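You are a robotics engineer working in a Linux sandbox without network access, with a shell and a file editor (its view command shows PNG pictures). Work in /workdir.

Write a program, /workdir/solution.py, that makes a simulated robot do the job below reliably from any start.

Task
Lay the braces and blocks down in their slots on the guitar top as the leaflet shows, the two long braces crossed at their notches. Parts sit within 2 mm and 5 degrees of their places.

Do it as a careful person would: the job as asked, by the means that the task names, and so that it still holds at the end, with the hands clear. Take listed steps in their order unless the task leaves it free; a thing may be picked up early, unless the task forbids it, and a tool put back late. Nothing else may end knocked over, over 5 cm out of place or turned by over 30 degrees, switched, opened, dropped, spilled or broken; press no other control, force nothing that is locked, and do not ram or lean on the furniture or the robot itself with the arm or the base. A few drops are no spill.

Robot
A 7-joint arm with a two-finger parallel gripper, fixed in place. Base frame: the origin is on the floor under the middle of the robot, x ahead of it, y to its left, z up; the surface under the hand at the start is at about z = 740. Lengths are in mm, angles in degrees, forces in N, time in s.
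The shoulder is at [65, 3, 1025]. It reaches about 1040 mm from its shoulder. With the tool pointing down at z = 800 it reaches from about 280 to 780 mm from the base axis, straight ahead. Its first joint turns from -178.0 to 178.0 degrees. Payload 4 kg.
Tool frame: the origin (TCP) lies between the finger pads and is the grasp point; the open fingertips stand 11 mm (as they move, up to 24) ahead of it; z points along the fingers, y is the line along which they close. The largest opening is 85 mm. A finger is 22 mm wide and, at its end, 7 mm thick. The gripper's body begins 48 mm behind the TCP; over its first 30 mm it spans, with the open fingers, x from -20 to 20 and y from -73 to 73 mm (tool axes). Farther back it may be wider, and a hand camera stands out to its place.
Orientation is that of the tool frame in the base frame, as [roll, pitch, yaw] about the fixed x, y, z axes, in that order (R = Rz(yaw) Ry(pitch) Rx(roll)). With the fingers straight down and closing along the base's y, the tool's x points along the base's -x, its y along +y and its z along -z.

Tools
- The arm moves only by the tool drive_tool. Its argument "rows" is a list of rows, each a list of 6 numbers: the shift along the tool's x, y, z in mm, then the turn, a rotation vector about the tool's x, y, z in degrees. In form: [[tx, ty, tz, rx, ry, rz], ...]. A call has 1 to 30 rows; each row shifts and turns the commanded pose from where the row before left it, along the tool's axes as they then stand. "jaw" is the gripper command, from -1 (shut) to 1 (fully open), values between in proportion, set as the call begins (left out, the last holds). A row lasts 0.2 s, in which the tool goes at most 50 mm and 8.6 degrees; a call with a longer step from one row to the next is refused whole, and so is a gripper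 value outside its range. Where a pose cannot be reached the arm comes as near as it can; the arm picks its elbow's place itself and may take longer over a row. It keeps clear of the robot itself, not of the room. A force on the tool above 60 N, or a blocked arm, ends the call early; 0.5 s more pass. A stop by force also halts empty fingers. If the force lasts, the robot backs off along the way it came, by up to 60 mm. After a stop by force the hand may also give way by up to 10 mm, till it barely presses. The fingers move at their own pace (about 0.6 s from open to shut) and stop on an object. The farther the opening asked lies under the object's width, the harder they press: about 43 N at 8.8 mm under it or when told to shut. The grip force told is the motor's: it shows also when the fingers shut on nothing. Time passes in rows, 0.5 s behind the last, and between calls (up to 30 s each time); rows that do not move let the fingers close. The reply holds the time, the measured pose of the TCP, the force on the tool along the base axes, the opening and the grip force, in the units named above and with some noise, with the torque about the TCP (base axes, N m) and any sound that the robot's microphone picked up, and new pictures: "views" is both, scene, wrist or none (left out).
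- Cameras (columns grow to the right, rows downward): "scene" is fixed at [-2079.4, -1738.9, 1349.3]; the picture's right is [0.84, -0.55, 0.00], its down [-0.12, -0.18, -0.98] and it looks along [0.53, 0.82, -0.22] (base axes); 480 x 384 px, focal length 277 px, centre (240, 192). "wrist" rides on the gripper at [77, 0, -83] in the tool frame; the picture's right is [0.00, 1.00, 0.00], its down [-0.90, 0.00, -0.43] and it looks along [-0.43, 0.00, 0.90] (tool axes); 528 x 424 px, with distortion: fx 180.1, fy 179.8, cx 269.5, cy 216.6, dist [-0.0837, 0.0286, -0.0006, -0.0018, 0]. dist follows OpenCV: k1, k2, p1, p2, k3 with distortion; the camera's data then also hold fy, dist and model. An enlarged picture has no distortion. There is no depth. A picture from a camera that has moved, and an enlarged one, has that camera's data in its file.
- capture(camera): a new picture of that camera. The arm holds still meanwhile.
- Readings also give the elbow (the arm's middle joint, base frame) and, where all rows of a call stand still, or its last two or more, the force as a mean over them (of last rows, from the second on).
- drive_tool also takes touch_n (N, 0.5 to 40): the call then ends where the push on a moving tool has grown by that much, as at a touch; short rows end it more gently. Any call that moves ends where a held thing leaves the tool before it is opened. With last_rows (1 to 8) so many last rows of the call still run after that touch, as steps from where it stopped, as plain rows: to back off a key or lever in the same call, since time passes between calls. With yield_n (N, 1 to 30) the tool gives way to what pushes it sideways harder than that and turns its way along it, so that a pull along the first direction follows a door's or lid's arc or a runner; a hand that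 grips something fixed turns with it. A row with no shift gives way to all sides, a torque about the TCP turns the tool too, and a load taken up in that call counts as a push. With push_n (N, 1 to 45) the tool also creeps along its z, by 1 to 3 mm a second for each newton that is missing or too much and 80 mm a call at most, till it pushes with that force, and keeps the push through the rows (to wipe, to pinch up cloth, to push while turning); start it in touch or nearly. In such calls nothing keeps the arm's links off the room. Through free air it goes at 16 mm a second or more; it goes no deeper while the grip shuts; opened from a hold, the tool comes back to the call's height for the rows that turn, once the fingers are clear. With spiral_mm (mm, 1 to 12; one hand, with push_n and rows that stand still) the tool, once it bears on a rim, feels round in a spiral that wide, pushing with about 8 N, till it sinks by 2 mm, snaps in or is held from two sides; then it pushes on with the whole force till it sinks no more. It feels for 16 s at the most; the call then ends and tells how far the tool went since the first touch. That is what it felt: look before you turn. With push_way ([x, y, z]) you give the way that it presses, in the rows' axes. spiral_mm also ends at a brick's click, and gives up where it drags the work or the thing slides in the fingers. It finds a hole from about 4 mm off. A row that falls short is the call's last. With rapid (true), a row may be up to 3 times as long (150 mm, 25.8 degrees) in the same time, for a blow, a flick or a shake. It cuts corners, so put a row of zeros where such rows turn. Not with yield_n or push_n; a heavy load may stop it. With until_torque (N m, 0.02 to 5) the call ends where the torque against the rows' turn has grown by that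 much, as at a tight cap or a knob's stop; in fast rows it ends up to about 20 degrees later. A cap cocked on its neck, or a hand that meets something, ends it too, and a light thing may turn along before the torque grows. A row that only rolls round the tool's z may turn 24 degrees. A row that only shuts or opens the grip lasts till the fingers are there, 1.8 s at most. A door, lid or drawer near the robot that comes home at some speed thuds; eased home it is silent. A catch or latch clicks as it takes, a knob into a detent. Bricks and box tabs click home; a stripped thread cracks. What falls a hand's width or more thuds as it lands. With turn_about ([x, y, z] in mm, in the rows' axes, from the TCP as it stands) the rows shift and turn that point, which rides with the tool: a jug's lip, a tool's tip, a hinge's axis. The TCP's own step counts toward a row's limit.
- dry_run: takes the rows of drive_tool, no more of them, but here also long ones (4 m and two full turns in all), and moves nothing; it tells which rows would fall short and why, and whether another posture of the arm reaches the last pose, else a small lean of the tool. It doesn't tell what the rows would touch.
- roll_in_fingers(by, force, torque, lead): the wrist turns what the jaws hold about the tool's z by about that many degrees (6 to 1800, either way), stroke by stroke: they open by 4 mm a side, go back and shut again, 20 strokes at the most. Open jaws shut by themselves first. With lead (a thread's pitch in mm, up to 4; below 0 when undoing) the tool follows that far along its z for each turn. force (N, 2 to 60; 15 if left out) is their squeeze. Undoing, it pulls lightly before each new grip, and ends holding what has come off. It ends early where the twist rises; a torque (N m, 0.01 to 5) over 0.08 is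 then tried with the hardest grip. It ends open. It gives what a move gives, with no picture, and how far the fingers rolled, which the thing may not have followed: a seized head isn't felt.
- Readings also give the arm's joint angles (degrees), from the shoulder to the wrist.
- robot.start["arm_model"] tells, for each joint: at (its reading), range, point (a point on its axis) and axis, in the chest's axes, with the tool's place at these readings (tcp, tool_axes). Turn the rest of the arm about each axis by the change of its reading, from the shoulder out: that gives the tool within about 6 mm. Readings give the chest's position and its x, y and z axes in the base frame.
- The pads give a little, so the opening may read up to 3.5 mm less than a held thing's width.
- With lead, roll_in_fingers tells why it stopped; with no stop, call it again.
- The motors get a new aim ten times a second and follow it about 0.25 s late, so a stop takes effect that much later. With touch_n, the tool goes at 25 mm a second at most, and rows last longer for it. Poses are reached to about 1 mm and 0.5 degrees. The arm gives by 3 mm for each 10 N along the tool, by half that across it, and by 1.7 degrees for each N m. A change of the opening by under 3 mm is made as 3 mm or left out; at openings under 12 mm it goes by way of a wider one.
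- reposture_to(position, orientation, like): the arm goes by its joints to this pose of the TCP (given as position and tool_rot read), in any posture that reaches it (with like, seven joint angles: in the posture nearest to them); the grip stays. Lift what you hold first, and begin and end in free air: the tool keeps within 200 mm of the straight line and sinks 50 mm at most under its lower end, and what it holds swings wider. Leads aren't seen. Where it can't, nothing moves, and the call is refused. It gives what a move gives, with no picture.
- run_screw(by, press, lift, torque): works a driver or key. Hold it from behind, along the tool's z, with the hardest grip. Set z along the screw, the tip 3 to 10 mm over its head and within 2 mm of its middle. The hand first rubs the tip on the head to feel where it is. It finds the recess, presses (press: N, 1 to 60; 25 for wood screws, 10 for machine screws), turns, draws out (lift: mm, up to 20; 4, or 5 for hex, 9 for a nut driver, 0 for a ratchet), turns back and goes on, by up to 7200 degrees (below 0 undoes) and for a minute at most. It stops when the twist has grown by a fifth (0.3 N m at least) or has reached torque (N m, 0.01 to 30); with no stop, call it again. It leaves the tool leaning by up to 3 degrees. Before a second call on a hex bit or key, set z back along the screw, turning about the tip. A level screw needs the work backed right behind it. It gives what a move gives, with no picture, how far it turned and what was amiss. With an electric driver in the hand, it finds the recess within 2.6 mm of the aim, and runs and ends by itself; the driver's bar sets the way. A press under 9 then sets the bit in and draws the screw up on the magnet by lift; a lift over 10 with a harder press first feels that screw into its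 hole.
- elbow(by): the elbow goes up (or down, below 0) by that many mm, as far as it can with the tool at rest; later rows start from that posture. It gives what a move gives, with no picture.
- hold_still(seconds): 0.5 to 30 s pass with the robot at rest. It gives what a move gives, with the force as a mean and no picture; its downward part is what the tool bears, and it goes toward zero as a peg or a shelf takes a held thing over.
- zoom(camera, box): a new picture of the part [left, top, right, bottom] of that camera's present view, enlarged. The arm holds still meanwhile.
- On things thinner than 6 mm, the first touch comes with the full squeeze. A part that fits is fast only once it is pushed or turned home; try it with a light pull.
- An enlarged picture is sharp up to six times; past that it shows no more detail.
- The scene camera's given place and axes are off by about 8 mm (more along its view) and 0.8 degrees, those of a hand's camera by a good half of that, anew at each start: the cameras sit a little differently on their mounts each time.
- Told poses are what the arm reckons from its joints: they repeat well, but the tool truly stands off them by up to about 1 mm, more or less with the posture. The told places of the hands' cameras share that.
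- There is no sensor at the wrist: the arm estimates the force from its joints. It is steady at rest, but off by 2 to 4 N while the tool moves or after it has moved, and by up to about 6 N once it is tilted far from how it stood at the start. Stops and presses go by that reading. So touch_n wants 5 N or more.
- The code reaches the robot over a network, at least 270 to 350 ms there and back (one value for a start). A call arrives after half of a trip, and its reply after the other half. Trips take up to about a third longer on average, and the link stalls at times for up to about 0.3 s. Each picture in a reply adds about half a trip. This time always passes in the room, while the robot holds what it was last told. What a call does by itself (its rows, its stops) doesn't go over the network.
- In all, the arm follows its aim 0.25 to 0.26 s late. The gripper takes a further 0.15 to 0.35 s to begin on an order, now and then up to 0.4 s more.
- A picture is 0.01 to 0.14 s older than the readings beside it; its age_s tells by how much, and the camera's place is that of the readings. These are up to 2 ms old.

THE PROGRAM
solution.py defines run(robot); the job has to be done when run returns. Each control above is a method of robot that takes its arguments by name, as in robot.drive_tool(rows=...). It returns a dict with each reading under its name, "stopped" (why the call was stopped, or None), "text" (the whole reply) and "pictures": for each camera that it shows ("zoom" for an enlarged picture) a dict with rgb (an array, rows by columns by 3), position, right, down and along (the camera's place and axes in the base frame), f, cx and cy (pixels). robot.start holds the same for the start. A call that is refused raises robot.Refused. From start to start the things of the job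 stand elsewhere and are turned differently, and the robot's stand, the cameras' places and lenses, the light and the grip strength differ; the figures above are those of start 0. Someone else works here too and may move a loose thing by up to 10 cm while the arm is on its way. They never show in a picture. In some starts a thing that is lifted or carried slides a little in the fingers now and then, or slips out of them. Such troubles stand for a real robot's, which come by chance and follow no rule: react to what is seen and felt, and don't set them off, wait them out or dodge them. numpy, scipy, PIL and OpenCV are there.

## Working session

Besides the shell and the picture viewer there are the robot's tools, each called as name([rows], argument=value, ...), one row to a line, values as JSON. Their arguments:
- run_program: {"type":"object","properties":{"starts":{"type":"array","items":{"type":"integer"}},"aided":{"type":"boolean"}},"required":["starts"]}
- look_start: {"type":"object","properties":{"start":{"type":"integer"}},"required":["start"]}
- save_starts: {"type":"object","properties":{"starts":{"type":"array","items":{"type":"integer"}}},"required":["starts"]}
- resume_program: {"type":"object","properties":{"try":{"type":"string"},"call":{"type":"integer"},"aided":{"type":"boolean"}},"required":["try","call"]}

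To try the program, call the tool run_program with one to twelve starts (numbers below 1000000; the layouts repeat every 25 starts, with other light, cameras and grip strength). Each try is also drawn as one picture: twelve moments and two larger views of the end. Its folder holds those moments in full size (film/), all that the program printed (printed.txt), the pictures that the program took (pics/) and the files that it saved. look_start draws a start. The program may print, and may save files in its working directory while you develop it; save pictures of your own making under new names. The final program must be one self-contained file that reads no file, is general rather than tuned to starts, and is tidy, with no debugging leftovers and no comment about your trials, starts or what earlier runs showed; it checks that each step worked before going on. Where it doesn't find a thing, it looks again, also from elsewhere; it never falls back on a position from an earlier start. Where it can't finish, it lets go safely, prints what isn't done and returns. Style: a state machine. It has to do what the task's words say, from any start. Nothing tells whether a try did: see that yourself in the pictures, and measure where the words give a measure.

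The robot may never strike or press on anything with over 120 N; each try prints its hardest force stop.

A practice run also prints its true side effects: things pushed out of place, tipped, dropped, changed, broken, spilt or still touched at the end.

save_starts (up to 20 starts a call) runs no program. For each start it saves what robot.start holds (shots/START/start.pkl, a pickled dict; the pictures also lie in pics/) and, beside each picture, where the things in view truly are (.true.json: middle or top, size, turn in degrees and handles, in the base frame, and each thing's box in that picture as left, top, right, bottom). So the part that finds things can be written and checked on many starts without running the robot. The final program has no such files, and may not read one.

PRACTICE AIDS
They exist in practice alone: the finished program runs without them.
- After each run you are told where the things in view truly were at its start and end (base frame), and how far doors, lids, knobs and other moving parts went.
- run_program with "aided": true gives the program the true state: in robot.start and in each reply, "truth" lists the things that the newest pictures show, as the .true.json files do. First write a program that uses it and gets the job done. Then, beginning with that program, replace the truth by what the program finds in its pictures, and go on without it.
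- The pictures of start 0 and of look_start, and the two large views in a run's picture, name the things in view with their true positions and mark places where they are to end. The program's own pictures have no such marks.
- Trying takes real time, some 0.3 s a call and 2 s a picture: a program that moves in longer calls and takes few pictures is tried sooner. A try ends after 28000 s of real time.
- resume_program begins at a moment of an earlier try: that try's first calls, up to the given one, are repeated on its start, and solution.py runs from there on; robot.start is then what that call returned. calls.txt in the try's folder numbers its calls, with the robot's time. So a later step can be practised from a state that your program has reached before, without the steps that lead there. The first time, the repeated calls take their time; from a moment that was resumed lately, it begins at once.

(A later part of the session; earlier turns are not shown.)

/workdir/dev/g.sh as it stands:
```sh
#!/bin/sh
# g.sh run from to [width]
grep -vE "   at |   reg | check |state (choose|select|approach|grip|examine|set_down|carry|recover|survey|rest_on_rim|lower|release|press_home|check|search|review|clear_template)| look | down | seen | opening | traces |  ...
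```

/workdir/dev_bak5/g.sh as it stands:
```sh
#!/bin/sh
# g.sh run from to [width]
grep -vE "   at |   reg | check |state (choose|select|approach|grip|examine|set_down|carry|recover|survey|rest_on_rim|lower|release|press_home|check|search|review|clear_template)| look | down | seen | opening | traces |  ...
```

```bash
cd /workdir/dev; sed -n 1,360p p6_job.py
```

```text
# ------------------------------------------------------------------ the job
# Stations over the board: x, y, the camera's side, lean and distance.
OVER_BOARD = [(-20, 0, 0, 22, 300), (0, 0, 100, 15, 260), (0, 90, 50, 0, 190),
              (0, -90, -50, 0, 190), (0, 0, -100, 15, 260)]
# Stations over the bench: x, y and lean.
OVER_BENCH = [(-70, -200, 3), (-70, -440, 3), (90, -440, 25), (90, -200, 25),
              (90, 200, 25), (90, 410, 25), (-70, 410, 3), (-70, 200, 3)]


class GiveUp(Exception):
    """The job cannot be finished."""


def squared(held, shape, opening):
    """The pose in the tool frame once the pads have squared the part up, and its axis between them."""
    axis = int(np.argmax(np.abs(held[1, :3]) - np.abs(shape.size - opening - 0.3) / 6))
    normal, middle = held[:3, axis] * np.copysign(1, held[1, axis]), apply(held, (0, 0, shape.height / 2))
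    pivot = middle - np.outer(held[:3, 0], held[:3, 0]) @ middle * (axis != 0)
    turn = np.cross(normal, (0, 1, 0))
    turn *= np.degrees(np.arccos(np.clip(normal[1], -1, 1))) / (np.linalg.norm(turn) + 1e-12)
    return pose(pivot * (1, 0, 1)) @ twist(np.r_[0, 0, 0, turn]) @ pose(-pivot) @ held, axis


def search_pattern(shape, step, turning=True):
    """Small shifts and turns of a part, in the order in which they are worth trying."""
    moves = itertools.product((0, 1, -1, 2, -2, 3, -3), (0, 1, -1), (0, 1, -1) if turning and shape.length > 100 else (0,))
    return [pose((1.15 * step * x, step * y, 0), np.degrees(1.8 * step * turn / shape.length))
            for x, y, turn in sorted(moves, key=lambda m: 0.7 * abs(m[0]) ** 1.5 + abs(m[1]) + 1.3 * abs(m[2]))]


def about_notch(along, across, turn):
    """A shift of a long brace, and a turn about its notch."""
    return pose((NOTCH_AT + along, across, 0), turn) @ pose((-NOTCH_AT, 0, 0))


class Job:
    """A state machine: each state is a method that returns the next state."""

    def __init__(self, robot):
        self.robot, self.arm = robot, Arm(robot)
        self.scene = self.planner = None
        self.slot = self.part = self.grasp = self.held = self.seat = self.stroke = None
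        self.sightings, self.searches, self.tries = 0, 0, collections.Counter()
        self.bench_views, self.bad_places = [], []
        self.review_due, self.doubtful, self.vouched = False, [], set()

    def run(self):
        state = self.find_template
        while state is not None:
            try:
                log('state', state.__name__)
                state = state()
            except (Blocked, self.robot.Refused) as trouble:
                log('TROUBLE', trouble)
                state = self.recover
            except GiveUp as reason:
                self.give_up(reason)
                state = None

    def count(self, what, limit):
        self.tries[what] += 1
        if self.tries[what] > limit:
            raise GiveUp(what)
        return self.tries[what]

    # -------------------------------------------------------------- helpers
    def travel(self, goal, opening=None):
        points = None if self.held is None else apply(self.held, self.part.shape.points[::3])
        goals = self.planner.route(goal, None if self.held is None else self.part, points, opening)
        if goals is None:
            raise Blocked("no free way")
        self.arm.move(*goals, **({} if opening is None else {"jaw": jaw_for(opening)}))
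        log('   at', np.round(self.arm.reply["joint angles"]).astype(int).tolist())

    def retreat(self, side=None):
        """Draw the hand up and in, clear of everything, and unwind the arm towards the template."""
        arm = self.arm
        arm.command, bearing = arm.tool, arm.bearing(arm.tool, 0)
        lifts = [raised(arm.tool, by) for by in (8, 30, 60) if arm.tool[2, 3] < arm.shoulder[2]] or [arm.tool]
        way = arm.shoulder + apply(pose(yaw=bearing), (370, 0, 60)) - lifts[-1][:3, 3]
        steps = int(np.linalg.norm(way) / 35) + 1
        arm.drive(lifts + [shifted(lifts[-1], way * (i + 1) / steps) for i in range(steps)])
        if side is None:
            side = bearing if self.scene is None else arm.bearing(self.scene.board, 0)
        rest = hand(arm.shoulder + apply(pose(yaw=side), (400, 0, 45)), side, 15)
        try:
            arm.unwind(rest)
        except self.robot.Refused:
            arm.move(rest)

    def within_reach(self, T):
        """T, shifted to or from the shoulder as far as the arm needs."""
        outward = np.r_[(T[:3, 3] - self.arm.shoulder)[:2], 0]
        outward /= np.linalg.norm(outward)
        options = (shifted(T, outward * by) for by in sorted(range(-300, 301, 10), key=abs))
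        return next((option for option in options if self.arm.reaches(option, 4)), T)

    def look_at(self, *solids, margin=12.0):
        """An enlarged picture of these solids."""
        points = np.vstack(solids)
        return self.arm.look(np.vstack([points + step for step in corners((-margin, -margin, 0), (margin, margin, 1))]))

    def visit_sides(self, part, back=0.0):
        """Go to each side of the part in turn, for a slanting look from that far `back`."""
        frame, board = stance(part)[0], self.scene.board
        frame = pose(frame[:3, 3], heading(board) + wrap(heading(frame) - heading(board), 180))
        first = 1 if apply(inv(frame), board[:3, 3])[1] < 0 else -1
        for side in (first, -first):
            stations = (self.within_reach(aimed(apply(frame, (-back, aside * side, 0)), yaw, 15, 190 + back / 2))
                        for aside in (85, 50, 15, -40, -120) for yaw in (heading(frame), heading(board)))
            station = next((T for T in stations if self.planner.route(T, opening=85) is not None), None)
            if station is not None:
                self.travel(station, 85)
            yield side

    def next_slot(self):
        return next((slot for slot in range(len(SLOTS)) if slot not in self.scene.laid), None)

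    def look_round(self, dark, place, guesses):
        """Look at a place from four sides, for a missing part that may lie there in any pose."""
        scene, views = self.scene, []
        size = 25 + max(SHAPES[kind].length for kind in scene.missing() if SHAPES[kind].dark == dark) / 2
        for side in ((1, 1), (-1, 1), (-1, -1), (1, -1)):
            turned = hand((0, 0, 0), heading(scene.board), 8)
            eyes = (place + scene.board[:3, :3] @ (x * side[0], y * side[1], 175) for x in (90, 55, 20) for y in (90, 45, 0))
            stations = (self.within_reach(shifted(turned, eye - apply(turned, CAMERA_PLACE))) for eye in eyes)
            station = next((T for T in stations if self.planner.route(T, opening=85) is not None), None)
            if station is not None:
                self.travel(station, 85)
                views.append(self.look_at([place], margin=max(size, 60)))
                views[-1].displace(inv(self.drift(views[-1])))
        slot = self.next_slot()
        seat = self.seat_of(slot)
        if np.linalg.norm(seat[:3, 3] - place) < size:
            guesses = guesses + [(LOWER if SLOTS[slot][0] == UPPER else SLOTS[slot][0], seat)]
        log('   round', place.round(), dump=dict(views=views, scene=scene, dark=dark, place=place, guesses=guesses))
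        if views:
            scene.find_stray(views, dark, place, guesses)

    def seat_of(self, slot):
        """The pose that the part is to have; the upper brace goes by the lower one's notch."""
        seat = slot_pose(self.scene.board, slot)
        if SLOTS[slot][0] == UPPER:
            miss = apply(self.scene.laid[slot - 1].pose, (NOTCH_AT, 0, 0)) - apply(seat, (NOTCH_AT, 0, 0))
            seat = shifted(seat, np.r_[np.clip(miss[:2], -0.7, 0.7), 0])
        return seat

    def drift(self, view):
        """How the board is displaced in this view, which is what the arm is off by here."""
        board, marks = register(view, self.scene.board, self.scene.covered(view),
                                (1.5, 1.5, FIXED, FIXED, FIXED, 0.15), (2.5, 1.5, 1))
        log('   reg', untwist(inv(self.scene.board) @ board).round(2), len(marks[0]), round(marks[3], 2))
        return board @ inv(self.scene.board) if len(marks[0]) > 15 else np.eye(4)

    def sight(self, tool, opening):
        """Look at the loose part from over this pose.  Gives its displacement, None if it is gone."""
        scene, part = self.scene, self.part
        self.travel(raised(tool, ABOVE), opening)
        view = self.look_at(part.solid(), margin=20)
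        if scene.on_board(part.solid()):
            bare, mask = scene.evidence_by_hue(view, part.shape.dark, part)[3], view.paint_part(part.kind, part.pose)
            T, truth = part.pose, float((mask & bare).sum() < 0.35 * mask.sum())
        else:
            T, _, truth = scene.judge([scene.evidence(view, part)], part.kind, part.pose)
        log('   look', untwist(inv(part.pose) @ T).round(2)[[0, 1, 5]], round(truth, 2), dump=dict(views=[view], scene=scene, kind=part.kind, pose=part.pose))
        if truth < 0.6 or np.linalg.norm(T[:3, 3] - part.pose[:3, 3]) > 6:
            scene.loose.remove(part)
            return None
        change, part.pose = T @ inv(part.pose), T
        return change

    def measure_held(self, view, reaches):
        """Find the part's place in the fingers."""
        part, scene = self.part, self.scene
        hidden = scene.covered(view, part, margin=1) | scene.wooden(view)
        part.pose, share = fit_part([(view, hidden)], part.kind, self.arm.tool @ self.held,
                                    (3, 0.7, FIXED, FIXED, FIXED, 0.5), reaches)
        log('   inhand', untwist(inv(self.arm.tool @ self.held) @ part.pose).round(2)[[0, 1, 5]], round(share, 2), self.arm.opening, dump=dict(views=[view], held=self.held, kind=part.kind, scene=scene))
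        self.held = inv(self.arm.tool) @ part.pose

    def hop(self, goal, clear):
        """Lift the hand to `clear` over the goal's height, and take it across to over the goal."""
        arm = self.arm
        lift = raised(arm.tool, max(0.0, goal[2, 3] + clear - arm.tool[2, 3]))
        if arm.drive(arm.path([lift, raised(goal, clear)], 20)) or self.has_dropped():
            raise Blocked(arm.reply["stopped"])

    def touch_down(self, T, clear, doubt=np.inf):
        """Take the held part to `clear` over the pose T and feel it down.  Gives its height over T."""
        self.hop(T @ inv(self.held), clear)
        return self.press(T @ inv(self.held), doubt)

    def press(self, goal, doubt=np.inf):
        """Feel down to a touch, and again more firmly if it is higher than `doubt`.  Gives the height over the goal."""
        arm = self.arm
        for force in (9, 22):
            touched = arm.feel(raised(goal, min(-22, self.scene.level + 10 - goal[2, 3])), force, 2)
            log('   touch', untwist(inv(goal) @ arm.tool).round(2), arm.reply["force"])
            if not touched or self.has_dropped():
                raise Blocked("nothing was felt")
            if arm.tool[2, 3] - goal[2, 3] < doubt:
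                break
        return arm.tool[2, 3] - goal[2, 3]

    def pressing_pose(self, yaw):
        """The shut hand's pose on the middle of the part, once that is home."""
        top = self.scene.level + SLOT_FLOOR + self.part.shape.height
        return hand((*self.seat[:2, 3], top + tip_length(0)), yaw)

    def has_dropped(self):
        return self.held is not None and self.arm.opening < max(self.grasp.width - 3.5, 1.0)

    def let_go(self, opening, lift=ABOVE):
        arm = self.arm
        arm.set_jaws(min(opening, 85), 3)
        self.held = None
        arm.move(raised(arm.tool, 8), raised(arm.tool, lift))

    def seen_in_slot(self, slot, views):
        """Whether the views show the laid part in its slot; its pose is brought up to date."""
        scene, part = self.scene, self.scene.laid[slot]
        seat = max(seatings(part.kind, slot_pose(scene.board, slot)), key=lambda T: T[:3, 0] @ part.pose[:3, 0])
        sights = [(view, scene.covered(view, part, margin=1) | scene.wooden(view, slot)) for view in views]
        T, share = fit_part(sights, part.kind, seat, (2, 2, FIXED, FIXED, FIXED, 2), (2.5, 1.5, 1), SLOT_DEPTH + 0.2)
        wrong = allowed = 0
        for view, hidden in sights:
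            mask = cv2.erode(view.paint_part(part.kind, T).astype(np.uint8), np.ones((3, 3), np.uint8)) > 0
            telling = mask & ~hidden & (part.shape.dark | ~scene.wooden(view))
            wrong += (telling & ((view.blueness > 0.02) | (part.shape.dark & (view.hue < scene.hue)))).sum()
            allowed += 0.4 * telling.sum() + 0.03 * mask.sum()
        miss = untwist(inv(seat) @ T)
        log('   check', miss.round(2)[[0, 1, 5]], round(share, 2), 'wrong', wrong, int(allowed), 'slot', slot)
        good = share > 0.6 and wrong <= allowed and (np.abs(miss[[0, 1, 5]]) < (2.5, 1.7, 4)).all()
        part.pose = T if good else seat
        return good

    def board_views(self, stations):
        """Pictures of the template, each set right by the slots' rims."""
        views = []
        for station in stations:
            self.travel(self.within_reach(station), 85)
            views.append(self.arm.look(box=[100, 70, 430, 335]))
            views[-1].displace(inv(self.drift(views[-1])))
        log('   seen', dump=dict(views=views, scene=self.scene, slot=self.slot))
        return views

    # -------------------------------------------------------------- states: getting to know the bench
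    def find_template(self):
        arm = self.arm
        attempt = self.count("the template was not found", 8)
        patch = blue_patch(arm.view(self.robot.start["pictures"]["wrist"]))
        x, y = (1, 0) if patch is None else patch.mean(0) - arm.shoulder[:2]
        side = np.degrees(np.arctan2(y, x)) + (0, 0, 45, -45, 90, -90, 20, -20)[attempt - 1]
        self.retreat(side)
        view = arm.look(box=[0, 0, *PICTURE_SIZE])
        patch = blue_patch(view)
        if patch is None:
            return self.find_template
        guess = pose((*cv2.minAreaRect(patch)[0], BENCH_Z), side)
        self.seat = place_template(view, guess, 60, np.arange(-180, 180, 4.0))
        return self.calibrate

    def calibrate(self):
        arm, board, views, boards = self.arm, self.seat, [], []
        for station in board_stations(board):
            arm.move(station, jaw=1)
            views.append(arm.look(box=[100, 70, 430, 335]))
            boards.append(place_template(views[-1], board, 24, np.arange(-4, 4.1, 1.0)))
        found = calibrate(views, boards, BENCH_Z)
        if found is None:
            return self.find_template
        over_mat = hand(apply(found[0], (60, 45, MAT_TOP + tip_length(0))), heading(board))
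        arm.move(raised(over_mat, 60), raised(over_mat, 15), jaw=-1)
        touched = arm.feel(raised(over_mat, -10), 9) and arm.feel(raised(over_mat, -10), 9)
        level = arm.tool[2, 3] - tip_length(0) - MAT_TOP
        arm.move(raised(over_mat, 120))
        found = calibrate(views, boards, level) if touched and abs(level - BENCH_Z) < 5 else None
        if found is None:
            return self.find_template
        log('level', level, found[1].round(2))
        self.scene, arm.mount_error = Scene(found[0]), found[1]
        self.planner = Planner(arm, self.scene)
        return self.survey

    def survey(self):
        arm, scene, views = self.arm, self.scene, []
        again = self.count("parts were not found where they had been seen", 40) - 1
        sway = np.array([np.sin(2.4 * again), np.sin(1.3 * again)]) * (30, 25)
        for x, y, lean in OVER_BENCH:
            target = apply(scene.board, (x + sway[0], y + sway[1], 0))
            station = self.within_reach(aimed(target, heading(scene.board), lean, 330))
            if scene.bounds is None or views:
                arm.move(station, jaw=1)
            else:
                self.travel(station)
                arm.set_jaws(85, 3)
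            views.append(arm.look(box=[45, 0, 485, 353]))
        if scene.leaflet is None:
            scene.map_bench(views)
        scene.drop_moved(views)
        scene.find_parts(views, fallen=again > 0)
        self.bench_views = views
        log('found', len(scene.loose), [p.kind[:6] + f' {p.pose[2, 2]:.2f}' for p in scene.loose if p.doubt == 'stance'], dump=dict(views=views, scene=scene))
        return self.choose

    def search(self):
        """Look for missing parts on the template, and in odd poses on the bench."""
        scene, slot = self.scene, self.next_slot()
        views = self.bench_views + self.board_views(board_stations(scene.board))
        traces = scene.traces(views)[:3] + [(SHAPES[SLOTS[slot][0]].dark, self.seat_of(slot)[:3, 3])]
        log('   traces', [(d, p.round()) for d, p in traces])
        for dark, place in traces:
            if any(SHAPES[kind].dark == dark for kind in scene.missing()):
                self.look_round(dark, place, [])
        return self.choose

    # -------------------------------------------------------------- states: taking a part
    def choose(self):
        """Settle whatever is in doubt or astray, before the next slot has its turn."""
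        scene = self.scene
        self.count("the work does not get on", 400)
        self.part = next((p for p in scene.loose if p.doubt == "stance"), None)
        if self.part is not None:
            return self.examine
        self.searches = self.searches + 1 if scene.missing() else 0
        if 0 < self.searches <= 6:
            return self.survey if self.searches % 2 else self.search
        self.slot = self.next_slot()
        self.part = next((p for p in scene.loose if scene.on_board(p.solid())), None)
        if self.part is not None:
            return self.clear_template
        if self.doubtful:
            return self.inspect
        if self.review_due:
            return self.review
        return self.finish if self.slot is None else self.select

    def select(self):
        """Pick the part for the slot, and what to do with it first."""
        scene, kind = self.scene, SLOTS[self.slot][0]
        standing = [p for p in scene.loose if p.level and p.pose[2, 2] > 0.5]
        parts = [p for p in standing if p.kind == kind and p.doubt is None]
        for purpose in (LAY, MOVE) if parts else ():
            options = [(*self.planner.grasp(p, purpose, self.seat_of(self.slot)), p) for p in parts]
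            cost, self.grasp, self.part = min(options, key=lambda option: option[0])
            if self.grasp is not None and len(self.planner.failed) != 2:
                log('SLOT', self.slot, kind, 'cost', round(cost, 1), [round(float(v)) for v in self.grasp[1:-1]], purpose[:4], np.round(hand_angles(inv(self.part.pose) @ self.grasp.tool)))
                return self.approach
        if parts:
            return self.make_room
        for part in scene.loose:
            if part.kind == kind or (kind, part.kind) == (UPPER, LOWER):
                self.part = part
                if part.doubt == "notch" or part not in standing:
                    return self.read_notch if part in standing else self.stand_up
        self.count(f"the {kind} was not found", 2)
        scene.loose.clear()
        self.searches = 0
```

```bash
cd /workdir/dev; sed -n 361,720p p6_job.py; cat devlog.py; cat h.sh; cat t48.py; cat t51.py
```

```text
        return self.choose

    def examine(self):
        """Look closely, from two sides, at a part that has been disturbed."""
        scene, part = self.scene, self.part
        if scene.on_board(part.solid()):
            scene.loose.remove(part)
            self.look_round(part.shape.dark, part.middle, [(part.kind, part.pose)])
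            return self.choose
        views = [self.look_at(part.solid(), margin=35) for _ in self.visit_sides(part, 10 + 0.3 * part.shape.length)]
        scene.loose.remove(part)
        scene.drop_moved(views)
        known = len(scene.loose)
        scene.find_parts(views, fallen=True, close=True)
        if part.doubt == "stance" and part.kind in scene.missing():
            T, _, truth = scene.judge([scene.evidence(view) for view in views], part.kind, part.pose)
            if truth > 0.7:
                scene.add(part.kind, T, None)
        log('examined', [(p.kind, p.pose[2, :3].round(2), (p.middle - part.middle).round()) for p in scene.loose[known:]], dump=dict(views=views, scene=scene))
        return self.choose

    def read_notch(self):
        """Tell the long braces and their ends apart, by a slanting look at the middle."""
        part, scene = self.part, self.scene
        for _ in self.visit_sides(part):
            view = self.look_at(apply(part.pose, corners((-45, -5, 0), (45, 5, 16))))
            _, unknown, _, bare = scene.evidence(view, part)
            T, _ = fit_part([(view, unknown)], LOWER, part.pose, (FIXED, 4, FIXED, FIXED, FIXED, 2), (4, 2))
            options = [(kind, T @ pose(yaw=turn)) for kind in (LOWER, UPPER) for turn in (0, 180)]
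            masks = [view.paint_part(*option) for option in options]
            notches = [np.any(masks, 0) & ~mask for mask in masks]
            open_share = [(notch & bare).sum() / max(notch.sum(), 1) for notch in notches]
            log('   notch', np.round(open_share, 2), dump=dict(views=[view], scene=scene, pose=T))
            second, best = np.argsort(open_share)[-2:]
            if open_share[best] > open_share[second] + 0.25:
                (part.kind, part.pose), part.doubt = options[best], None
                return self.choose
        self.count("the long braces cannot be told apart", 6)
        scene.loose.remove(part)
        return self.choose

    def approach(self):
        """Look at the part from over it, and come down round it."""
        arm = self.arm
        self.count(f"the {SLOTS[self.slot][0]} would not go into slot {self.slot + 1}", 24)
        self.planner.failed.append(self.grasp.tool)
        change = self.sight(self.grasp.tool, self.grasp.opening)
        if change is None:
            self.planner.failed.pop()
            return self.choose
        tool = change @ self.grasp.tool
        arm.move(raised(tool, ABOVE - 12))
        if arm.descend(tool, (7, 4, 0)):
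            arm.feel(tool, 7, 3)
        log('   down', untwist(inv(tool) @ arm.tool).round(2), arm.reply["stopped"])
        if arm.tool[2, 3] < tool[2, 3] + 1.5:
            return self.grip
        points = apply(inv(arm.tool) @ self.part.pose, self.part.shape.points)
        deep_enough = points[np.abs(points[:, 0]) < FINGER_HALF, 2].min(initial=99) < tip_length(self.grasp.width) - 4
        arm.move(raised(arm.tool, 0.8 if deep_enough else ABOVE))
        self.part.doubt = None if deep_enough else "stance"
        return self.grip if deep_enough else self.choose

    def grip(self):
        arm, part, grasp = self.arm, self.part, self.grasp
        arm.set_jaws(0, 3)
        log('   grip', arm.opening, arm.reply["gripper_force"], arm.reply["force"])
        held, axis = squared(inv(arm.tool) @ part.pose, part.shape, arm.opening)
        width = part.shape.size[axis] if grasp.purpose == MOVE else grasp.width
        if not max(width - 3.5, 1.0) < arm.opening < min(width + (6 if grasp.purpose == MOVE else 2), grasp.opening - 2):
            self.let_go(grasp.opening)
            part.doubt = "stance"
            return self.choose
        self.planner.failed.clear()
        self.grasp, self.held, self.sightings = grasp._replace(width=width), held, 0
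        if grasp.purpose != LAY:
            return self.set_down
        self.held = held @ pose(yaw=90 * (axis == 0))
        self.measure_held(self.look_at(part.solid()), (2, 1.5, 1))
        return self.carry

    # -------------------------------------------------------------- states: laying it
    def carry(self):
        """Bring the part beside its slot, and see both in one picture."""
        arm, part = self.arm, self.part
        laying = self.planner.laying(part, self.held, self.seat_of(self.slot), self.grasp.width)
        self.sightings += 1
        if laying is None or self.sightings > 3:
            return self.set_down
        seat = laying[1]
        self.travel(self.planner.hover(part, self.held, seat))
        part.pose = arm.tool @ self.held
        view = self.look_at(part.solid(), apply(seat, part.shape.corners))
        self.measure_held(view, (5, 3, 1.5, 1))
        self.seat = self.drift(view) @ seat
        return {PLATE: self.lower, UPPER: self.cross}.get(part.kind, self.rest_on_rim)

    def rest_on_rim(self):
        """Rest the part on the mat by its slot, which levels it and tells how low it hangs."""
        arm, part = self.arm, self.part
        rest = self.planner.on_rim(part, self.held, self.seat, self.grasp.width)
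        arm.move(raised(rest, HOVER - 6) @ inv(self.held))
        height = self.touch_down(rest, 7, 1.2)
        self.held = inv(arm.tool) @ raised(arm.tool @ self.held, -height)
        return self.lower if abs(height) < 1.2 else self.lift_off

    def cross(self):
        """Lower the upper brace into the lower one's notch, turned a little for more play, onto the mat."""
        arm = self.arm
        rest = raised(self.seat, SLOT_DEPTH) @ about_notch(0, 0, -3)
        arm.move(raised(rest, HOVER - 6) @ inv(self.held))
        for shift in search_pattern(self.part.shape, 0.8, turning=False)[:9]:
            goal = rest @ shift @ inv(self.held)
            self.hop(goal, 19)
            height = arm.tool[2, 3] - goal[2, 3] if arm.descend(goal, (15, 11, 7.5)) else self.press(goal)
            log('   cross', untwist(inv(goal) @ arm.tool).round(2))
            if height < 2.3:
                self.seat = self.seat @ shift
                return self.swing_in
        return self.lift_off

    def swing_in(self):
        """Turn the upper brace about the notch, pressed onto the mat, till it drops into its slot."""
        arm, goal = self.arm, self.seat @ inv(self.held)
        for sweep in (0.0, 2.5, 4.0, 5.5):
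            legs = [(0, 0, -1.5), (0, 0, 1.5), (0, 0, 0), (sweep, 0, 0), (-sweep, 0, 0), (0, 0, 0),
                    (0, sweep, 0), (0, -sweep, 0), (0, 0, 0)]
            poses = [self.seat @ about_notch(*leg) @ inv(self.held) for leg in legs]
            arm.drive(arm.path(poses + [raised(goal, 2)], 3, turn=0.7))
            if self.press(goal, 0.85) < 0.85:
                return self.release
        return self.lift_off

    def lower(self):
        """Feel for the slot: the part is in it once it sinks below the rim, as far as the fingers let it."""
        fingertips = apply(inv(self.held), hand_points(round(self.grasp.width)))[:, 2].min()
        home = 0.85 + max(0.0, SLOT_DEPTH - fingertips)
        for shift in search_pattern(self.part.shape, 1.0)[:7 if self.sightings == 1 else 15]:
            height = self.touch_down(self.seat @ shift, SLOT_DEPTH + 1.5, home if home < 2.7 else np.inf)
            if height < home or home >= 2.7:
                return self.release
        return self.lift_off

    def lift_off(self):
        """Lift the part straight off the template, to measure it again.  A crossed brace may come along."""
        self.arm.move(raised(self.arm.tool, HOVER))
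        if self.part.kind != UPPER:
            return self.carry
        self.scene.loose.append(self.scene.laid.pop(self.slot - 1))
        return self.set_down

    def release(self):
        self.part.pose = self.arm.tool @ self.held
        self.vouched.discard(self.slot)
        self.let_go(self.grasp.width + RELEASE, 15 + self.part.shape.height / 2)
        return self.press_home

    def press_home(self):
        """Press on the part with the shut fingers, whose height tells whether it is home."""
        arm, part = self.arm, self.part
        goal = self.pressing_pose(hand_angles(arm.tool)[0])
        arm.move(raised(goal, 10))
        arm.set_jaws(0, 3)
        height = self.press(goal, 0.9)
        across = 1.0 if part.shape.width > part.shape.height else 0.6
        for sweep in (3.0, 4.5, 6.0):
            if 0.9 < height < SLOT_DEPTH + 1.5:
                legs = [(0, 0), (1, 0), (-1, 0), (0, 0), (0, across), (0, -across), (0, 0)]
                arm.drive(arm.path([goal @ pose((sweep * x, sweep * y, 5 - height)) for x, y in legs]
                                   + [raised(goal, height + 3)], 3))
                height = self.press(goal)
        arm.move(raised(arm.tool, 8), raised(goal, ABOVE), jaw=jaw_for(part.shape.width + RELEASE))
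        if not -1.8 < height <= 0.9:
            part.doubt = "stance"
            return self.choose
        self.scene.loose.remove(part)
        self.scene.laid[self.slot] = part
        self.review_due |= self.next_slot() is None
        return self.check

    def check(self):
        """See that the part has stayed in its slot."""
        view = self.look_at(self.part.solid(), margin=25)
        view.displace(inv(self.drift(view)))
        log('   seen', dump=dict(views=[view], scene=self.scene, slot=self.slot))
        if not self.seen_in_slot(self.slot, [view]) and self.slot not in self.vouched:
            self.doubtful.append(self.slot)
        return self.choose

    def inspect(self):
        """Look at a doubtful slot from two sides."""
        scene, slot = self.scene, self.doubtful[-1]
        target = raised(slot_pose(scene.board, slot), 5)[:3, 3]
        views = self.board_views(aimed(target, heading(scene.board) + yaw, 10, 200) for yaw in (-70, 70))
        if not self.seen_in_slot(self.doubtful.pop(), views):
            scene.loose.append(scene.laid.pop(slot))
            scene.loose[-1].doubt = "stance"
        return self.choose

    def review(self):
        """Look over the whole template with the hand clear of it."""
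        views = self.board_views(board_stations(self.scene.board)[::-1])
        self.doubtful = [slot for slot in self.scene.laid if not self.seen_in_slot(slot, views) and slot not in self.vouched]
        self.review_due = False
        return self.choose

    def finish(self):
        self.arm.move(raised(self.arm.tool, 30))
        print("All braces and blocks lie in their slots.")

    # -------------------------------------------------------------- states: getting a part within reach
    def clear_template(self):
        """Press home a stray part that has come to lie in the slot; take any other off the template."""
        part, kind, seat = self.part, SLOTS[self.slot][0], self.seat_of(self.slot)
        self.review_due, self.grasp = True, self.planner.grasp(part, MOVE)[1]
        log('   clear', part.kind, untwist(inv(self.scene.board) @ part.pose).round(), self.grasp and np.round(self.grasp[1:-1]))
        misses = np.abs([untwist(inv(T) @ part.pose) for T in seatings(part.kind, seat) + [seat @ pose(yaw=180)]])
        if (part.shape.size == SHAPES[kind].size).all() and (misses < (3.5, 3.5, 4, 20, 8, 6)).all(1).any():
            self.tries["found in", self.slot] += 1
            if self.tries["found in", self.slot] <= (4 if self.grasp is None else 1):
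                self.seat, part.kind, part.pose, part.doubt = seat, kind, seat, None
                self.vouched.add(self.slot)
                yaw = heading(self.scene.board) + wrap(heading(seat) - heading(self.scene.board), 180)
                self.travel(raised(self.pressing_pose(yaw), HOVER), part.shape.width + RELEASE)
                return self.press_home
        return self.make_room if self.grasp is None else self.approach

    def set_down(self):
        """Put the part down in the open, to take it anew."""
        arm, part = self.arm, self.part
        unsure = self.grasp.purpose == TURN or self.scene.on_board(part.solid()) or not part.level
        place = self.planner.free_place(part, self.held, self.grasp, self.bad_places)
        if place is None:
            raise GiveUp(f"there is no room to set the {part.kind} down")
        self.travel(raised(place, 25))
        if self.press(place, 5.5) > 5.5:
            self.count("the bench is not clear", 4)
            self.bad_places.append(place[:3, 3])
            return self.set_down
        part.pose = arm.tool @ self.held
        frame, _ = stance(part)
        part.pose = pose((*frame[:2, 3], self.scene.level), heading(frame)) @ inv(frame) @ part.pose
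        if unsure or part.pose[2, 2] < 0.5:
            part.doubt = "stance"
        arm.move(raised(arm.tool, 1.2))
        self.let_go(arm.opening + RELEASE + 2)
        return self.choose

    def stand_up(self):
        """Turn a fallen part over in the hand or by a push, or first make or find room for that."""
        part = self.part
        if self.scene.lies_flat(part):
            self.grasp = self.planner.grasp(part, TURN)[1]
            if self.grasp is not None:
                return self.approach
            self.stroke = self.planner.tipping(part)
            if self.stroke is not None:
                return self.push
            places = self.planner.rolling_places(part) if needs_rolling(part) else []
            if places and places[0][1]:
                self.planner.kept_free, (self.part, *_) = places[0]
        self.grasp = self.planner.grasp(self.part, MOVE)[1]
        return self.make_room if self.grasp is None else self.approach

    def make_room(self):
        """Drag a part that cannot be gripped into the open, or else get a neighbour out of the way."""
        part = self.part

        def gap(other):
            return np.linalg.norm(apply(other.pose, other.shape.points[::4])[:, None]
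                                  - apply(part.pose, part.shape.points[::4]), axis=2).min()

        for self.part in sorted((other for other in self.scene.loose if gap(other) < 40), key=gap):
            self.grasp = None if self.part is part else self.planner.grasp(self.part, MOVE)[1]
            if self.grasp is not None:
                return self.approach
            self.stroke = self.planner.drag(self.part)
            if self.stroke is not None and self.tries["drags", self.slot, self.part.kind] < 4:
                self.tries["drags", self.slot, self.part.kind] += 1
                return self.push
        self.part, self.grasp = part, self.planner.grasp(part, MOVE, daring=True)[1]
        if self.grasp is None:
            raise GiveUp(f"the {part.kind} cannot be reached")
        return self.approach

    def push(self):
        """Make the planned stroke with the shut fingers, its height taken from a touch at its start."""
        arm = self.arm
        self.count(f"the {SLOTS[self.slot][0]} would not go into slot {self.slot + 1}", 24)
        change = self.sight(self.stroke.start, 60)
        if change is None:
            return self.choose
        start, end = change @ self.stroke.start, change @ self.stroke.end
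        arm.move(raised(start, 45), jaw=-1)
        arm.set_jaws(0, 3)
        arm.move(raised(start, 25))
        height = self.press(start, 2.5)
        if height < 2.5:
            end = raised(end, height)
            arm.move(raised(start, end[2, 3] - start[2, 3]))
            if not arm.feel(end, 30, 3):
                log('   pushed', untwist(inv(end) @ arm.tool).round(2), arm.reply["force"])
                arm.drive([shifted(end, step) for step in self.stroke.arc], touch_n=30)
            log('   arc', arm.reply["force"], arm.reply["stopped"])
            self.part.pose = change @ self.stroke.result
        self.planner.failed.clear()
        arm.move(raised(arm.tool, 8), raised(arm.tool, ABOVE))
        return self.examine

    # -------------------------------------------------------------- states: trouble
    def recover(self):
        """Get clear after a move that went wrong, and see whether the part is still held."""
        arm = self.arm
        log('   opening', arm.opening, arm.tool[:3, 3].round())
        if self.has_dropped():
            self.scene.loose.remove(self.part)
            self.held = None
        else:
            self.count("the arm was blocked again and again", 12)
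        if self.scene is None:
            return self.find_template
        self.retreat()
        return self.choose if self.held is None else self.set_down

    def give_up(self, reason):
        """Put down what is held, draw the hand clear and tell what is left to do."""
        arm = self.arm
        for step in (self.set_down, self.lower_and_open):
            with contextlib.suppress(Blocked, GiveUp, self.robot.Refused):
                if self.held is not None:
                    step()
        with contextlib.suppress(Blocked, self.robot.Refused):
            self.retreat()
        laid = {} if self.scene is None else self.scene.laid
        print(f"Not finished: {reason}. Not laid:",
              ", ".join(kind for slot, (kind, *_) in enumerate(SLOTS) if slot not in laid))

    def lower_and_open(self):
        arm = self.arm
        arm.command = arm.tool
        arm.feel(raised(arm.tool, self.scene.level - arm.tool[2, 3]), 9, 5)
        self.let_go(arm.opening + 20)


def board_stations(board):
    return [aimed(apply(board, (x, y, MAT_TOP)), heading(board) + yaw, lean, distance)
            for x, y, yaw, lean, distance in OVER_BOARD]


def run(robot):
    Job(robot).run()


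# ---- dev
import pickle as _pk, time as _tm
_N=[0]; _JOB=[]; CAP=[1700]; PREP=[]
def _pic(v):
    M=v.tool@MOUNT
    return dict(rgb=v.rgb.astype(np.uint8),f=v.focal[0],cx=v.centre[0]+.5,cy=v.centre[1]+.5,position=M[:3,3],right=M[:3,0],down=M[:3,1],along=M[:3,2],opening=v.opening,err=untwist(inv(M)@v.camera))
def _scene(S):
    return dict(board=S.board,bounds=S.bounds,leaflet=S.leaflet,rest=S.rest,hue=S.hue,loose=[(p.kind,p.pose,p.doubt) for p in S.loose],laid={k:(p.kind,p.pose) for k,p in S.laid.items()})
def _tr(J,d):
    if 'held' not in d or not d['truth']: return ''
    m=J.part.middle; t=min(d['truth'],key=lambda t:np.linalg.norm(m-t['centre']))
    return f" truth {((t['centre']-m)@J.arm.tool[:3,:3]).round(1)} {wrap(t['yaw']-heading(J.part.pose),180):.0f} tilt {t.get('tilt')}"
def log(*a,dump=None):
    J=_JOB[0]; tag=''
    if a[0]=='state' and J.arm.reply['time_s']>CAP[0]: raise GiveUp('time cap')
    if dump:
        _N[0]+=1; d=dict(dump); d['views']=[_pic(v) for v in d['views']]; d['scene']=_scene(d['scene']); d['truth']=J.arm.last_truth
        tag=f' #{_N[0]}'+_tr(J,d); _pk.dump(d,open(f'd{_N[0]:03d}.pkl','wb'))
    with np.printoptions(suppress=True,linewidth=200), open('log.txt','a') as f: print(f"{J.arm.reply['time_s']:6.1f}",*a,tag,file=f)
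def run(robot):
    J=Job(robot); _JOB.append(J); J.arm.last_truth=None; z=robot.zoom
    class R:
        def __getattr__(s,k): return getattr(robot,k)
        def zoom(s,**k):
            r=z(**k); J.arm.last_truth=r.get('truth'); return r
    J.arm.robot=R()
    for f in PREP: f(J)
    J.run()
#!/bin/sh
# h.sh run from to [width]: like g.sh but with touch heights folded into one line
python3 - "$@" <<'P'
import sys,re
run,a,b=sys.argv[1],float(sys.argv[2]),float(sys.argv[3]); w=int(sys.argv[4]) if len(sys.argv)>4 else 130
out=[]; cur=''
for l in open(f'../runs/{run}/log.txt'):
    try: t=float(l.split()[0])
    except Exception: continue
    if not a<=t<=b: continue
    s=re.sub(r'\s+',' ',re.sub(r'np.float64|array|[()\']','',l[6:])).strip().replace('-0.,','0,').replace('.,',',').replace('.]',']').replace('[ ','[')
    s=re.sub('; the commanded.*','',s); k=s.split()[0]
    if k in('at','reg','seen','opening','traces','down','arc'): continue
    if k=='touch': cur+=' %.1f'%-float(s[s.find('[')+1:].split()[2]); continue
    if k=='state':
        n=s.split()[1]
        if n in('choose','select','approach','grip','carry','release','check','examine','recover','clear_template'): continue
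        cur+=' |'+{'rest_on_rim':'rim','press_home':'home'}.get(n,n); continue
    if k=='look': cur+=' look'+s[s.rfind(']')+1:]; continue
    if k=='grip': cur+=' grip '+s.split()[1]; continue
    if k=='inhand': cur+=' ih'+re.sub(r' -?0 tilt 0','',s[s.find('#')-1:]).replace('truth ',''); continue
    if k=='check':
        m=re.match(r'check \[(.*?)\] (\S+) wrong (\d+) (\d+) slot (\d+)',s); v=[abs(float(x)) for x in m[1].split()]
        cur+=' ok' if float(m[2])>.6 and int(m[3])<=int(m[4]) and v[0]<2.5 and v[1]<1.7 else ' '+s; continue
    if k=='round': cur+=' round '+s[s.find('#'):]; continue
    if k=='strays': cur+=' '+s[:36]; continue
    if k=='pushed': continue
    if cur: out.append(cur)
    cur=f'{t:.0f} '+s[:w]
out.append(cur); print('\n'.join(out))
P
from dl import *
import sys
class A(Arm):
    def __init__(s,st):
        R=pickle.load(open(f'../shots/{st%25}/start.pkl','rb'))
        s.shoulder=np.array(R['chest position'],float); s.shoulder[:2]+=R['arm_model']['point'][0][:2]; s.tool=hand((400,0,1000),0); s.opening=85; s.command=s.tool
def setup(run,n):
    D=loadd(f'../runs/{run}/d{int(n):03d}.pkl'); S=D['scene']; a=A(int(run.split('start')[1])); return D,S,a,Planner(a,S)
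if __name__=='__main__':
    D,S,a,P=setup(*sys.argv[1:3])
    print('shoulder in board',apply(inv(S.board),a.shoulder).round())
    for p in S.loose:
        print(p.kind,untwist(inv(S.board)@p.pose).round())
        if p.kind=='tone bar':
            def bs(part,options):
                room=Room(S,part)
                for w,st in options: print('  ',[round(room.around_hand(T,0),1) for T in st[:2]],[np.round(a.joints(T)) for T in st[:2]],[P.workable(T) for T in st[:2]])
            P.best_stroke=bs; P.tipping(p)
from t48 import *
run,n,kind=sys.argv[1:4]
D,S,a,P=setup(run,n)
np.set_printoptions(suppress=True,precision=1,linewidth=160)
for p in S.loose:
    if p.kind==kind:
        print('part',untwist(inv(S.board)@p.pose).round(1))
        for q in S.parts(p):
            d=np.linalg.norm(apply(q.pose,q.shape.points)[:,None]-apply(p.pose,p.shape.points),axis=2).min()
            if d<40: print('   near',q.kind,round(d,1),untwist(inv(S.board)@q.pose).round())
        print('   fixtures',Room(S,*S.loose).clearance(apply(raised(p.pose,.5),p.shape.points)))
        for purpose in (LAY,MOVE):
            c,g=P.grasp(p,purpose,slot_pose(S.board,int(sys.argv[4])))
            if g:
                L=inv(p.pose)@g.tool; print('  ',purpose,round(c,1),g[1:-1],np.round(hand_angles(L)),'tips',[apply(L,(x,y,tip_length(g.width))).round(1) for y in (-g.width/2,g.width/2) for x in (-11,11)])
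```

```bash
cd /workdir/dev; ./h.sh 049_start17 0 2000 | cut -c1-330
```

```text
 |find_template |calibrate
40 level 739.3832678906299 [0.77 -3.04 -6.37 -0.17 0.06 -0.03] |survey
63 found 16 [] #1
63 SLOT 0 flat strip cost 0.6 [28, 16, 0, 0] lay [180. 0. 0] look 1.0 #2 grip 16.0 ih #3 [0.5 -1. -0.5] ih #4 [0.9 -0.3 -0.5] |rim -0.1 |lower 0.2 |home 0.1 ok
117 SLOT 1 square cleat cost 0.1 [29, 17, 0, 0] lay [180. -0. -0] look 0.99 #6 grip 16.7 ih #7 [-0. -0.5 -1.5] ih #8 [0.6 -0.4 -0.8] |rim -0.5 |lower 0.1 |home -0.1 ok
153 SLOT 2 bridge plate cost 3.1 [34, 22, 0, 0] lay [180. -0. 0] look 0.96 #10 grip 22.1 ih #11 [0.4 -0.5 -0.8] ih #12 [0.7 0.3 -0.7] |lower 2.2 |home 0.0 ok
186 SLOT 3 short brace cost 0.4 [19, 7, 0, 0] lay [0. -0. 0] look 0.99 #14 grip 6.8 ih #15 [0.2 -0. -1. ] 0 tilt 1 ih #16 [-0.6 0.8 -0.8] |rim -0.3 |lower 0.1 |home 0.0 ok
222 SLOT 4 short brace cost 0.4 [19, 7, 0, 0] lay [180. 0. 0] look 0.99 #18 grip 6.8 ih #19 [0.3 -0.7 -1.2] ih #20 [-0.1 0.9 -1. ] |rim -0.4 |lower 3.4 1.4 1.8 1.6 1.2 -0.7 |home 0.1 ok
275 SLOT 5 short brace cost 0.2 [19, 7, 0, 0] lay [180. -0. -0] look 0.99 #22 grip 6.8 ih #23 [0.8 -0.4 -1.4] -0 tilt 1 ih #24 [0.4 -0.7 -0.4] -0 tilt 1 |rim -0.3 |lower 3.2 1.4 1.5 1.3 1.2 0.4 |home -0.1 ok
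326 SLOT 6 short brace cost 0.2 [19, 7, 0, 0] lay [0. 0. -0] look 0.99 #26 grip 6.8 ih #27 [-0.1 0.3 -0.8] ih #28 [-1.2 0.3 1.6] |rim 1.8 1.4 |lift_off ih #29 [0.4 0. -0.1] -0 tilt 4 |rim -0.0 |lower 0.2 |home -0.0 ok
373 SLOT 7 short brace cost 0.2 [19, 7, 0, 0] lay [180. -0. 0] look 0.99 #31 grip 6.8 ih #32 [0.5 0.1 -0.9] 0 tilt 1 ih #33 [-0.1 -1. -0.8] -0 tilt 1 |rim -0.3 |lower 0.4 |home -0.0 check [1.78 -0.03 -0.19] 0.55 wrong 0 138 slot 7 |inspect ok
418 SLOT 8 short brace cost 0.5 [19, 7, 0, 0] lay [180. -0. -0] look 0.99 #36 grip 6.8 ih #37 [-0. 0.4 -1.1] 0 tilt 1 ih #38 [0.2 0.3 -0.9] 0 tilt 1 |rim -0.2 |lower 0.2 |home -0.0 ok
456 SLOT 9 thick brace cost 2.1 [24, 12, 0, 0] lay [0. -0. 0] look 1.0 #40 grip 11.9 ih #41 [0.5 0.2 -1. ] ih #42 [1.1 0.5 -0.3] |rim -0.1 |lower 0.2 |home -0.0 ok
492 SLOT 10 tone bar cost 0.1 [20, 8, 0, 0] lay [180. -0. 0] look 1.0 #44 grip 8.2 ih #45 [0.6 -0.1 -1.1] ih #46 [-0. -0.7 -1.1] |rim -0.2 |lower 0.1 |home -0.1 ok
528 SLOT 11 tone bar cost 2.7 [20, 8, 12, 0] lay [0. 12. -0] look 1.0 #48 grip 8.2 ih #49 [0.4 0.4 -0.8] -0 tilt 1 ih #50 [0.2 -0.2 -0.2] -0 tilt 1 |rim -0.4 |lower 0.2 |home -0.3 ok |read_notch
569 notch [0.13 0.77 0.16 0.22] #52
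569 SLOT 12 long lower brace cost 1.3 [21, 9, 0, 0] lay [-180. -0. 0] look 1.0 #53 grip 8.8 ih #54 [0.5 0.5 -0.7] 1 tilt 0 ih #55 [1. 0.1 -1.1] |rim -0.2 |lower 0.1 |home 0.2 ok |read_notch
610 notch [0.06 0.06 0.58 0.01] #57
610 SLOT 13 long upper brace cost 1.9 [21, 9, 0, 0] lay [-0. 0. 0] look 0.99 #58 grip 8.8 ih #59 [-0.7 -0.3 -0.6] 1 tilt 0
628 TROUBLE stopped in row 5: the held thing left the tool |survey
661 found 3 [long l 1.00] #60
677 examined [long lower brace, [0, 0, 1], [-2, 1, -0]] #61 |read_notch
685 notch [0.16 0.06 0.65 0.18] #62
685 SLOT 13 long upper brace cost 1.9 [21, 9, 0, 0] lay [-0. -0. -0] look 0.99 #63 grip 9.2 ih #64 [-0.7 0.3 -0.8] 1 tilt 0 ih #65 [0.6 0.4 -0.5] |cross -0.2
718 cross [0.5 0.18 0.22 -0. 0.1 -0.08] |swing_in -0.0 |home 0.3 ok
735 SLOT 14 tail block cost 0.3 [27, 15, 0, 0] lay [180. 0. 0] look 0.99 #67 grip 15.0 ih #68 [-0.5 -0.5 -0.5] ih #69 [1.3 -0. -0.4] |rim 0.0 |lower 0.3 |home 0.0 ok
774 SLOT 15 neck block cost 0.3 [40, 28, 0, 0] lay [0. -0. 0] look 0.99 #71 grip 27.9 ih #72 [0.7 0.1 -0.5] ih #73 [0.9 -0.9 -1.1] |rim -0.1 |lower 0.1 |home 0.1 ok |review ok ok ok ok ok ok ok ok ok ok ok ok ok ok ok ok |finish
```

```bash
cd /workdir/dev; ./h.sh 049_start12 0 2000 | cut -c1-330
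```

```text
 |find_template |calibrate
40 level 738.9945256259005 [-1.84 -2.89 -4.78 0.14 0.07 0.1 ] |survey
64 found 16 [] #1 |make_room look 1.0 #2 grip 16.0 |set_down -2.5
107 SLOT 0 flat strip cost 0.3 [28, 16, 0, 0] lay [180. -0. 0] look 0.99 #3 grip 16.0 ih #4 [0.2 -0.7 -1.2] ih #5 [-0.7 -0.4 -0.8] |rim -4.4 |lift_off |set_down 3.8
147 examined [flat strip, [0, 0, 1], [0, -1, -0]] #6
147 SLOT 0 flat strip cost 0.4 [28, 16, 0, 0] lay [0. 0. -0] look 1.0 #7 grip 16.0 ih #8 [-0.3 -0.5 -1. ] ih #9 [-0.5 0.2 -0.7] |rim -0.1 |lower 0.1 |home -0.2 ok
185 SLOT 1 square cleat cost 0.1 [29, 17, 0, 0] lay [180. -0. -0] look 0.98 #11 grip 16.7 ih #12 [-1.1 -0.3 -1.6] -89 tilt 0 ih #13 [-1. -0.1 -0.6] -90 tilt 1 |rim -0.1 |lower 0.2 |home 0.0 ok
222 SLOT 2 bridge plate cost 2.9 [34, 22, 0, 0] lay [-0. -0. -0] look 0.91 #15 grip 22.0 ih #16 [-0.2 0.1 -1.5] 1 tilt 0 ih #17 [0.1 -0.5 -1. ] 1 tilt 0 |lower 1.9 |home -0.1 ok
255 SLOT 3 short brace cost 0.4 [19, 7, 0, 0] lay [-0. 0. -0] look 0.99 #19 grip 6.8 ih #20 [0. 0.3 -1.9] 0 tilt 1 ih #21 [0.1 0.4 -0.9] |rim -0.2 |lower 2.6 1.3 1.0 -1.0 |home -0.2 ok
302 SLOT 4 short brace cost 0.5 [19, 7, 0, 0] lay [180. -0. -0] look 0.97 #23 grip 7.2 ih #24 [0.2 -0.2 -1.6] ih #25 [-0. -0. -1.4] |rim -0.5 |lower 3.4 1.7 1.7 1.6 3.9 -0.1 |home 1.9 1.9 1.9 1.9 1.9 round #26 strays 431 [short, 1125, 0.9, short,
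399 clear short brace [52. 109. 17. 4. -3. 89] [19. 7. 0. 0] look 1.0 #27 grip 7.2 |set_down -2.4
432 examined [short brace, [0, 0, 1], [1, -1, -0]] #28 |review ok ok ok ok
456 SLOT 4 short brace cost 0.5 [19, 7, 0, 0] lay [0. -0. -0] look 0.99 #30 grip 6.8 ih #31 [-0.2 -0. -1.3] -0 tilt 1 ih #32 [0.1 -0.2 -0.4] -0 tilt 1 |rim 4.5
481 TROUBLE nothing was felt |survey
513 found 11 [] #33 |search round #35 strays 137 [short, -662, 0.19, short round #36 strays 301 [short, 387, 0.64, short, round #37 strays 96 [short, -906, 0.12, short, round #38 strays 367 [short, 484, 0.62, short, |survey
618 found 11 [] #39 |search round #41 strays 312 [short, 382, 0.63, short, round #42 strays 135 [short, -667, 0.19, short round #43 strays 95 [short, -755, 0.13, short, round #44 strays 348 [short, 451, 0.64, short, |survey
724 found 11 [] #45 |search round #47 strays 303 [short, 371, 0.63, short, round #48 strays 114 [short, -709, 0.15, short round #49 strays 128 [short, -626, 0.17, short round #50 strays 321 [short, 444, 0.63, short,
804 SLOT 4 short brace cost 0.5 [19, 7, 0, 0] lay [180. 0. -0] look 0.99 #51 grip 6.8 ih #52 [-0.6 -0.5 -1.8] ih #53 [0.3 0.4 -1.2] |rim 5.0 4.6 |lift_off ih #54 [3.1 0. -5.9] 0 tilt 1 |rim -0.7 |lower 6.0 5.8 4.8 4.5 5.6 5.5 5.3 5.6 4.3 4.2 5.3 5.6 3.8 3.6 5.0 1.6 -0.7 |home -0.9 check [-0.01 -0.28 -0.01] 0.51 wrong 0 130 slot 
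911 SLOT 5 short brace cost 2.8 [14, 7, 0, 0] lay [0. -0. -0] look 0.99 #57 grip 6.8 ih #58 [-0.3 -0.6 -1.6] 0 tilt 1 ih #59 [-0.6 -0.4 -1.5] |rim 0.1 |lower -0.1 |home -0.1 ok
949 SLOT 6 short brace cost 3.7 [19, 7, 18, 0] lay [0. 18. -0] look 0.99 #61 grip 7.2 ih #62 [-0.3 -0.2 -1.6] 0 tilt 1 ih #63 [-0.3 -0.2 -1.3] -0 tilt 1 |rim 0.0 |lower 0.1 |home -0.3 ok
988 SLOT 7 short brace cost 9.9 [14, 7, 0, 0] lay [180. 0. -0] look 0.99 #65 grip 6.8 ih #66 [0.2 1. -1.5] -0 tilt 1
1010 TROUBLE stopped in row 16: the held thing left the tool |survey
1042 found 7 [thick 1.00, long l 1.00, tone b 1.00, long l 1.00, tail b 1.00, tone b 1.00, neck b 1.00] #67
1072 examined [thick brace, [0, 0, 1], [0, 0, -0]] #68
1079 examined [long lower brace, [0, 0, 1], [-1, -1, -0]] #69
1090 examined [tone bar, [0, 0, 1], [0, 0, -2]] #70
1097 examined [long lower brace, [0, 0, 1], [-1, 0, -0]] #71
1107 examined [tail block, [0, 0, 1], [0, 0, -0]] #72
1114 examined [tone bar, [0, 0, 1], [0, 0, -0]] #73
1121 examined [neck block, [0, 0, 1], [1, 1, -0]] #74 |search round #76 strays 3695 [short, 1193, 0.45, shor round #77 strays 750 [short, 1982, 0.94, short round #78 strays 140 [short, -685, 0.18, short round #79 strays 0 [short, -319, 0.0] |survey
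1223 found 8 [] #80 |search round #82 strays 3745 [short, 1241, 0.43, shor round #83 strays 134 [short, -660, 0.15, short round #84 strays 102 [short, -554, 0.12, short round #85 strays 0 [short, -386, 0.0] |survey
1327 found 8 [] #86 |search round #88 strays 3685 [short, 992, 0.44, short round #89 strays 147 [short, -693, 0.18, short round #90 strays 97 [short, -905, 0.12, short, round #91 strays 0 [short, -335, 0.0]
1406 clear short brace [3. -184. 22. 65. 77. 77] [58. 46. 0. 0] look 1.0 #92 grip 46.0 |set_down 0.4
1438 examined [short brace, [0, 1, -0], [0, -1, -0]] #93 |review ok ok ok ok check [0.41 -0.22 0.37] 0.36 wrong 0 57 slot 4 ok ok |inspect ok |stand_up look 0.98 #96 grip 46.0 |set_down 0.2
1506 examined [short brace, [0, 0, 1], [0, -1, -0]] #97
1506 SLOT 7 short brace cost 0.8 [19, 7, 6, 0] lay [-180. 6. -0] look 0.99 #98 grip 6.8 ih #99 [-0.4 0.4 -1.9] -0 tilt 1 ih #100 [-0.4 0.1 -0.9] 0 tilt 1 |rim -0.3 |lower -0.1 |home 0.1 ok |survey
1569 found 7 [thick 1.00, tone b 1.00, long l 1.00, tone b 1.00, tail b 1.00, long l 1.00, neck b 1.00] #102
1601 examined [thick brace, [0, 0, 1], [0, 0, -0]] #103
1611 examined [tone bar, [0. , 0.01, 1. ], [0, 1, -2]] #104
1620 examined [long lower brace, [0, 0, 1], [0, 0, -0]] #105
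1631 examined [tone bar, [0, 0, 1], [-1, 0, -0]] #106
1639 examined [tail block, [0, 0, 1], [1, 0, -0]] #107
1645 examined [long lower brace, [0, 0, 1], [0, 0, -0]] #108
1655 examined [neck block, [0, 0, 1], [0, 0, -0]] #109 |search round #111 strays 3698 [short, 1185, 0.4, short round #112 strays 98 [short, -820, 0.13, short, round #113 strays 141 [short, -653, 0.2, short, round #114 strays 0 [short, -623, 0.0]
```

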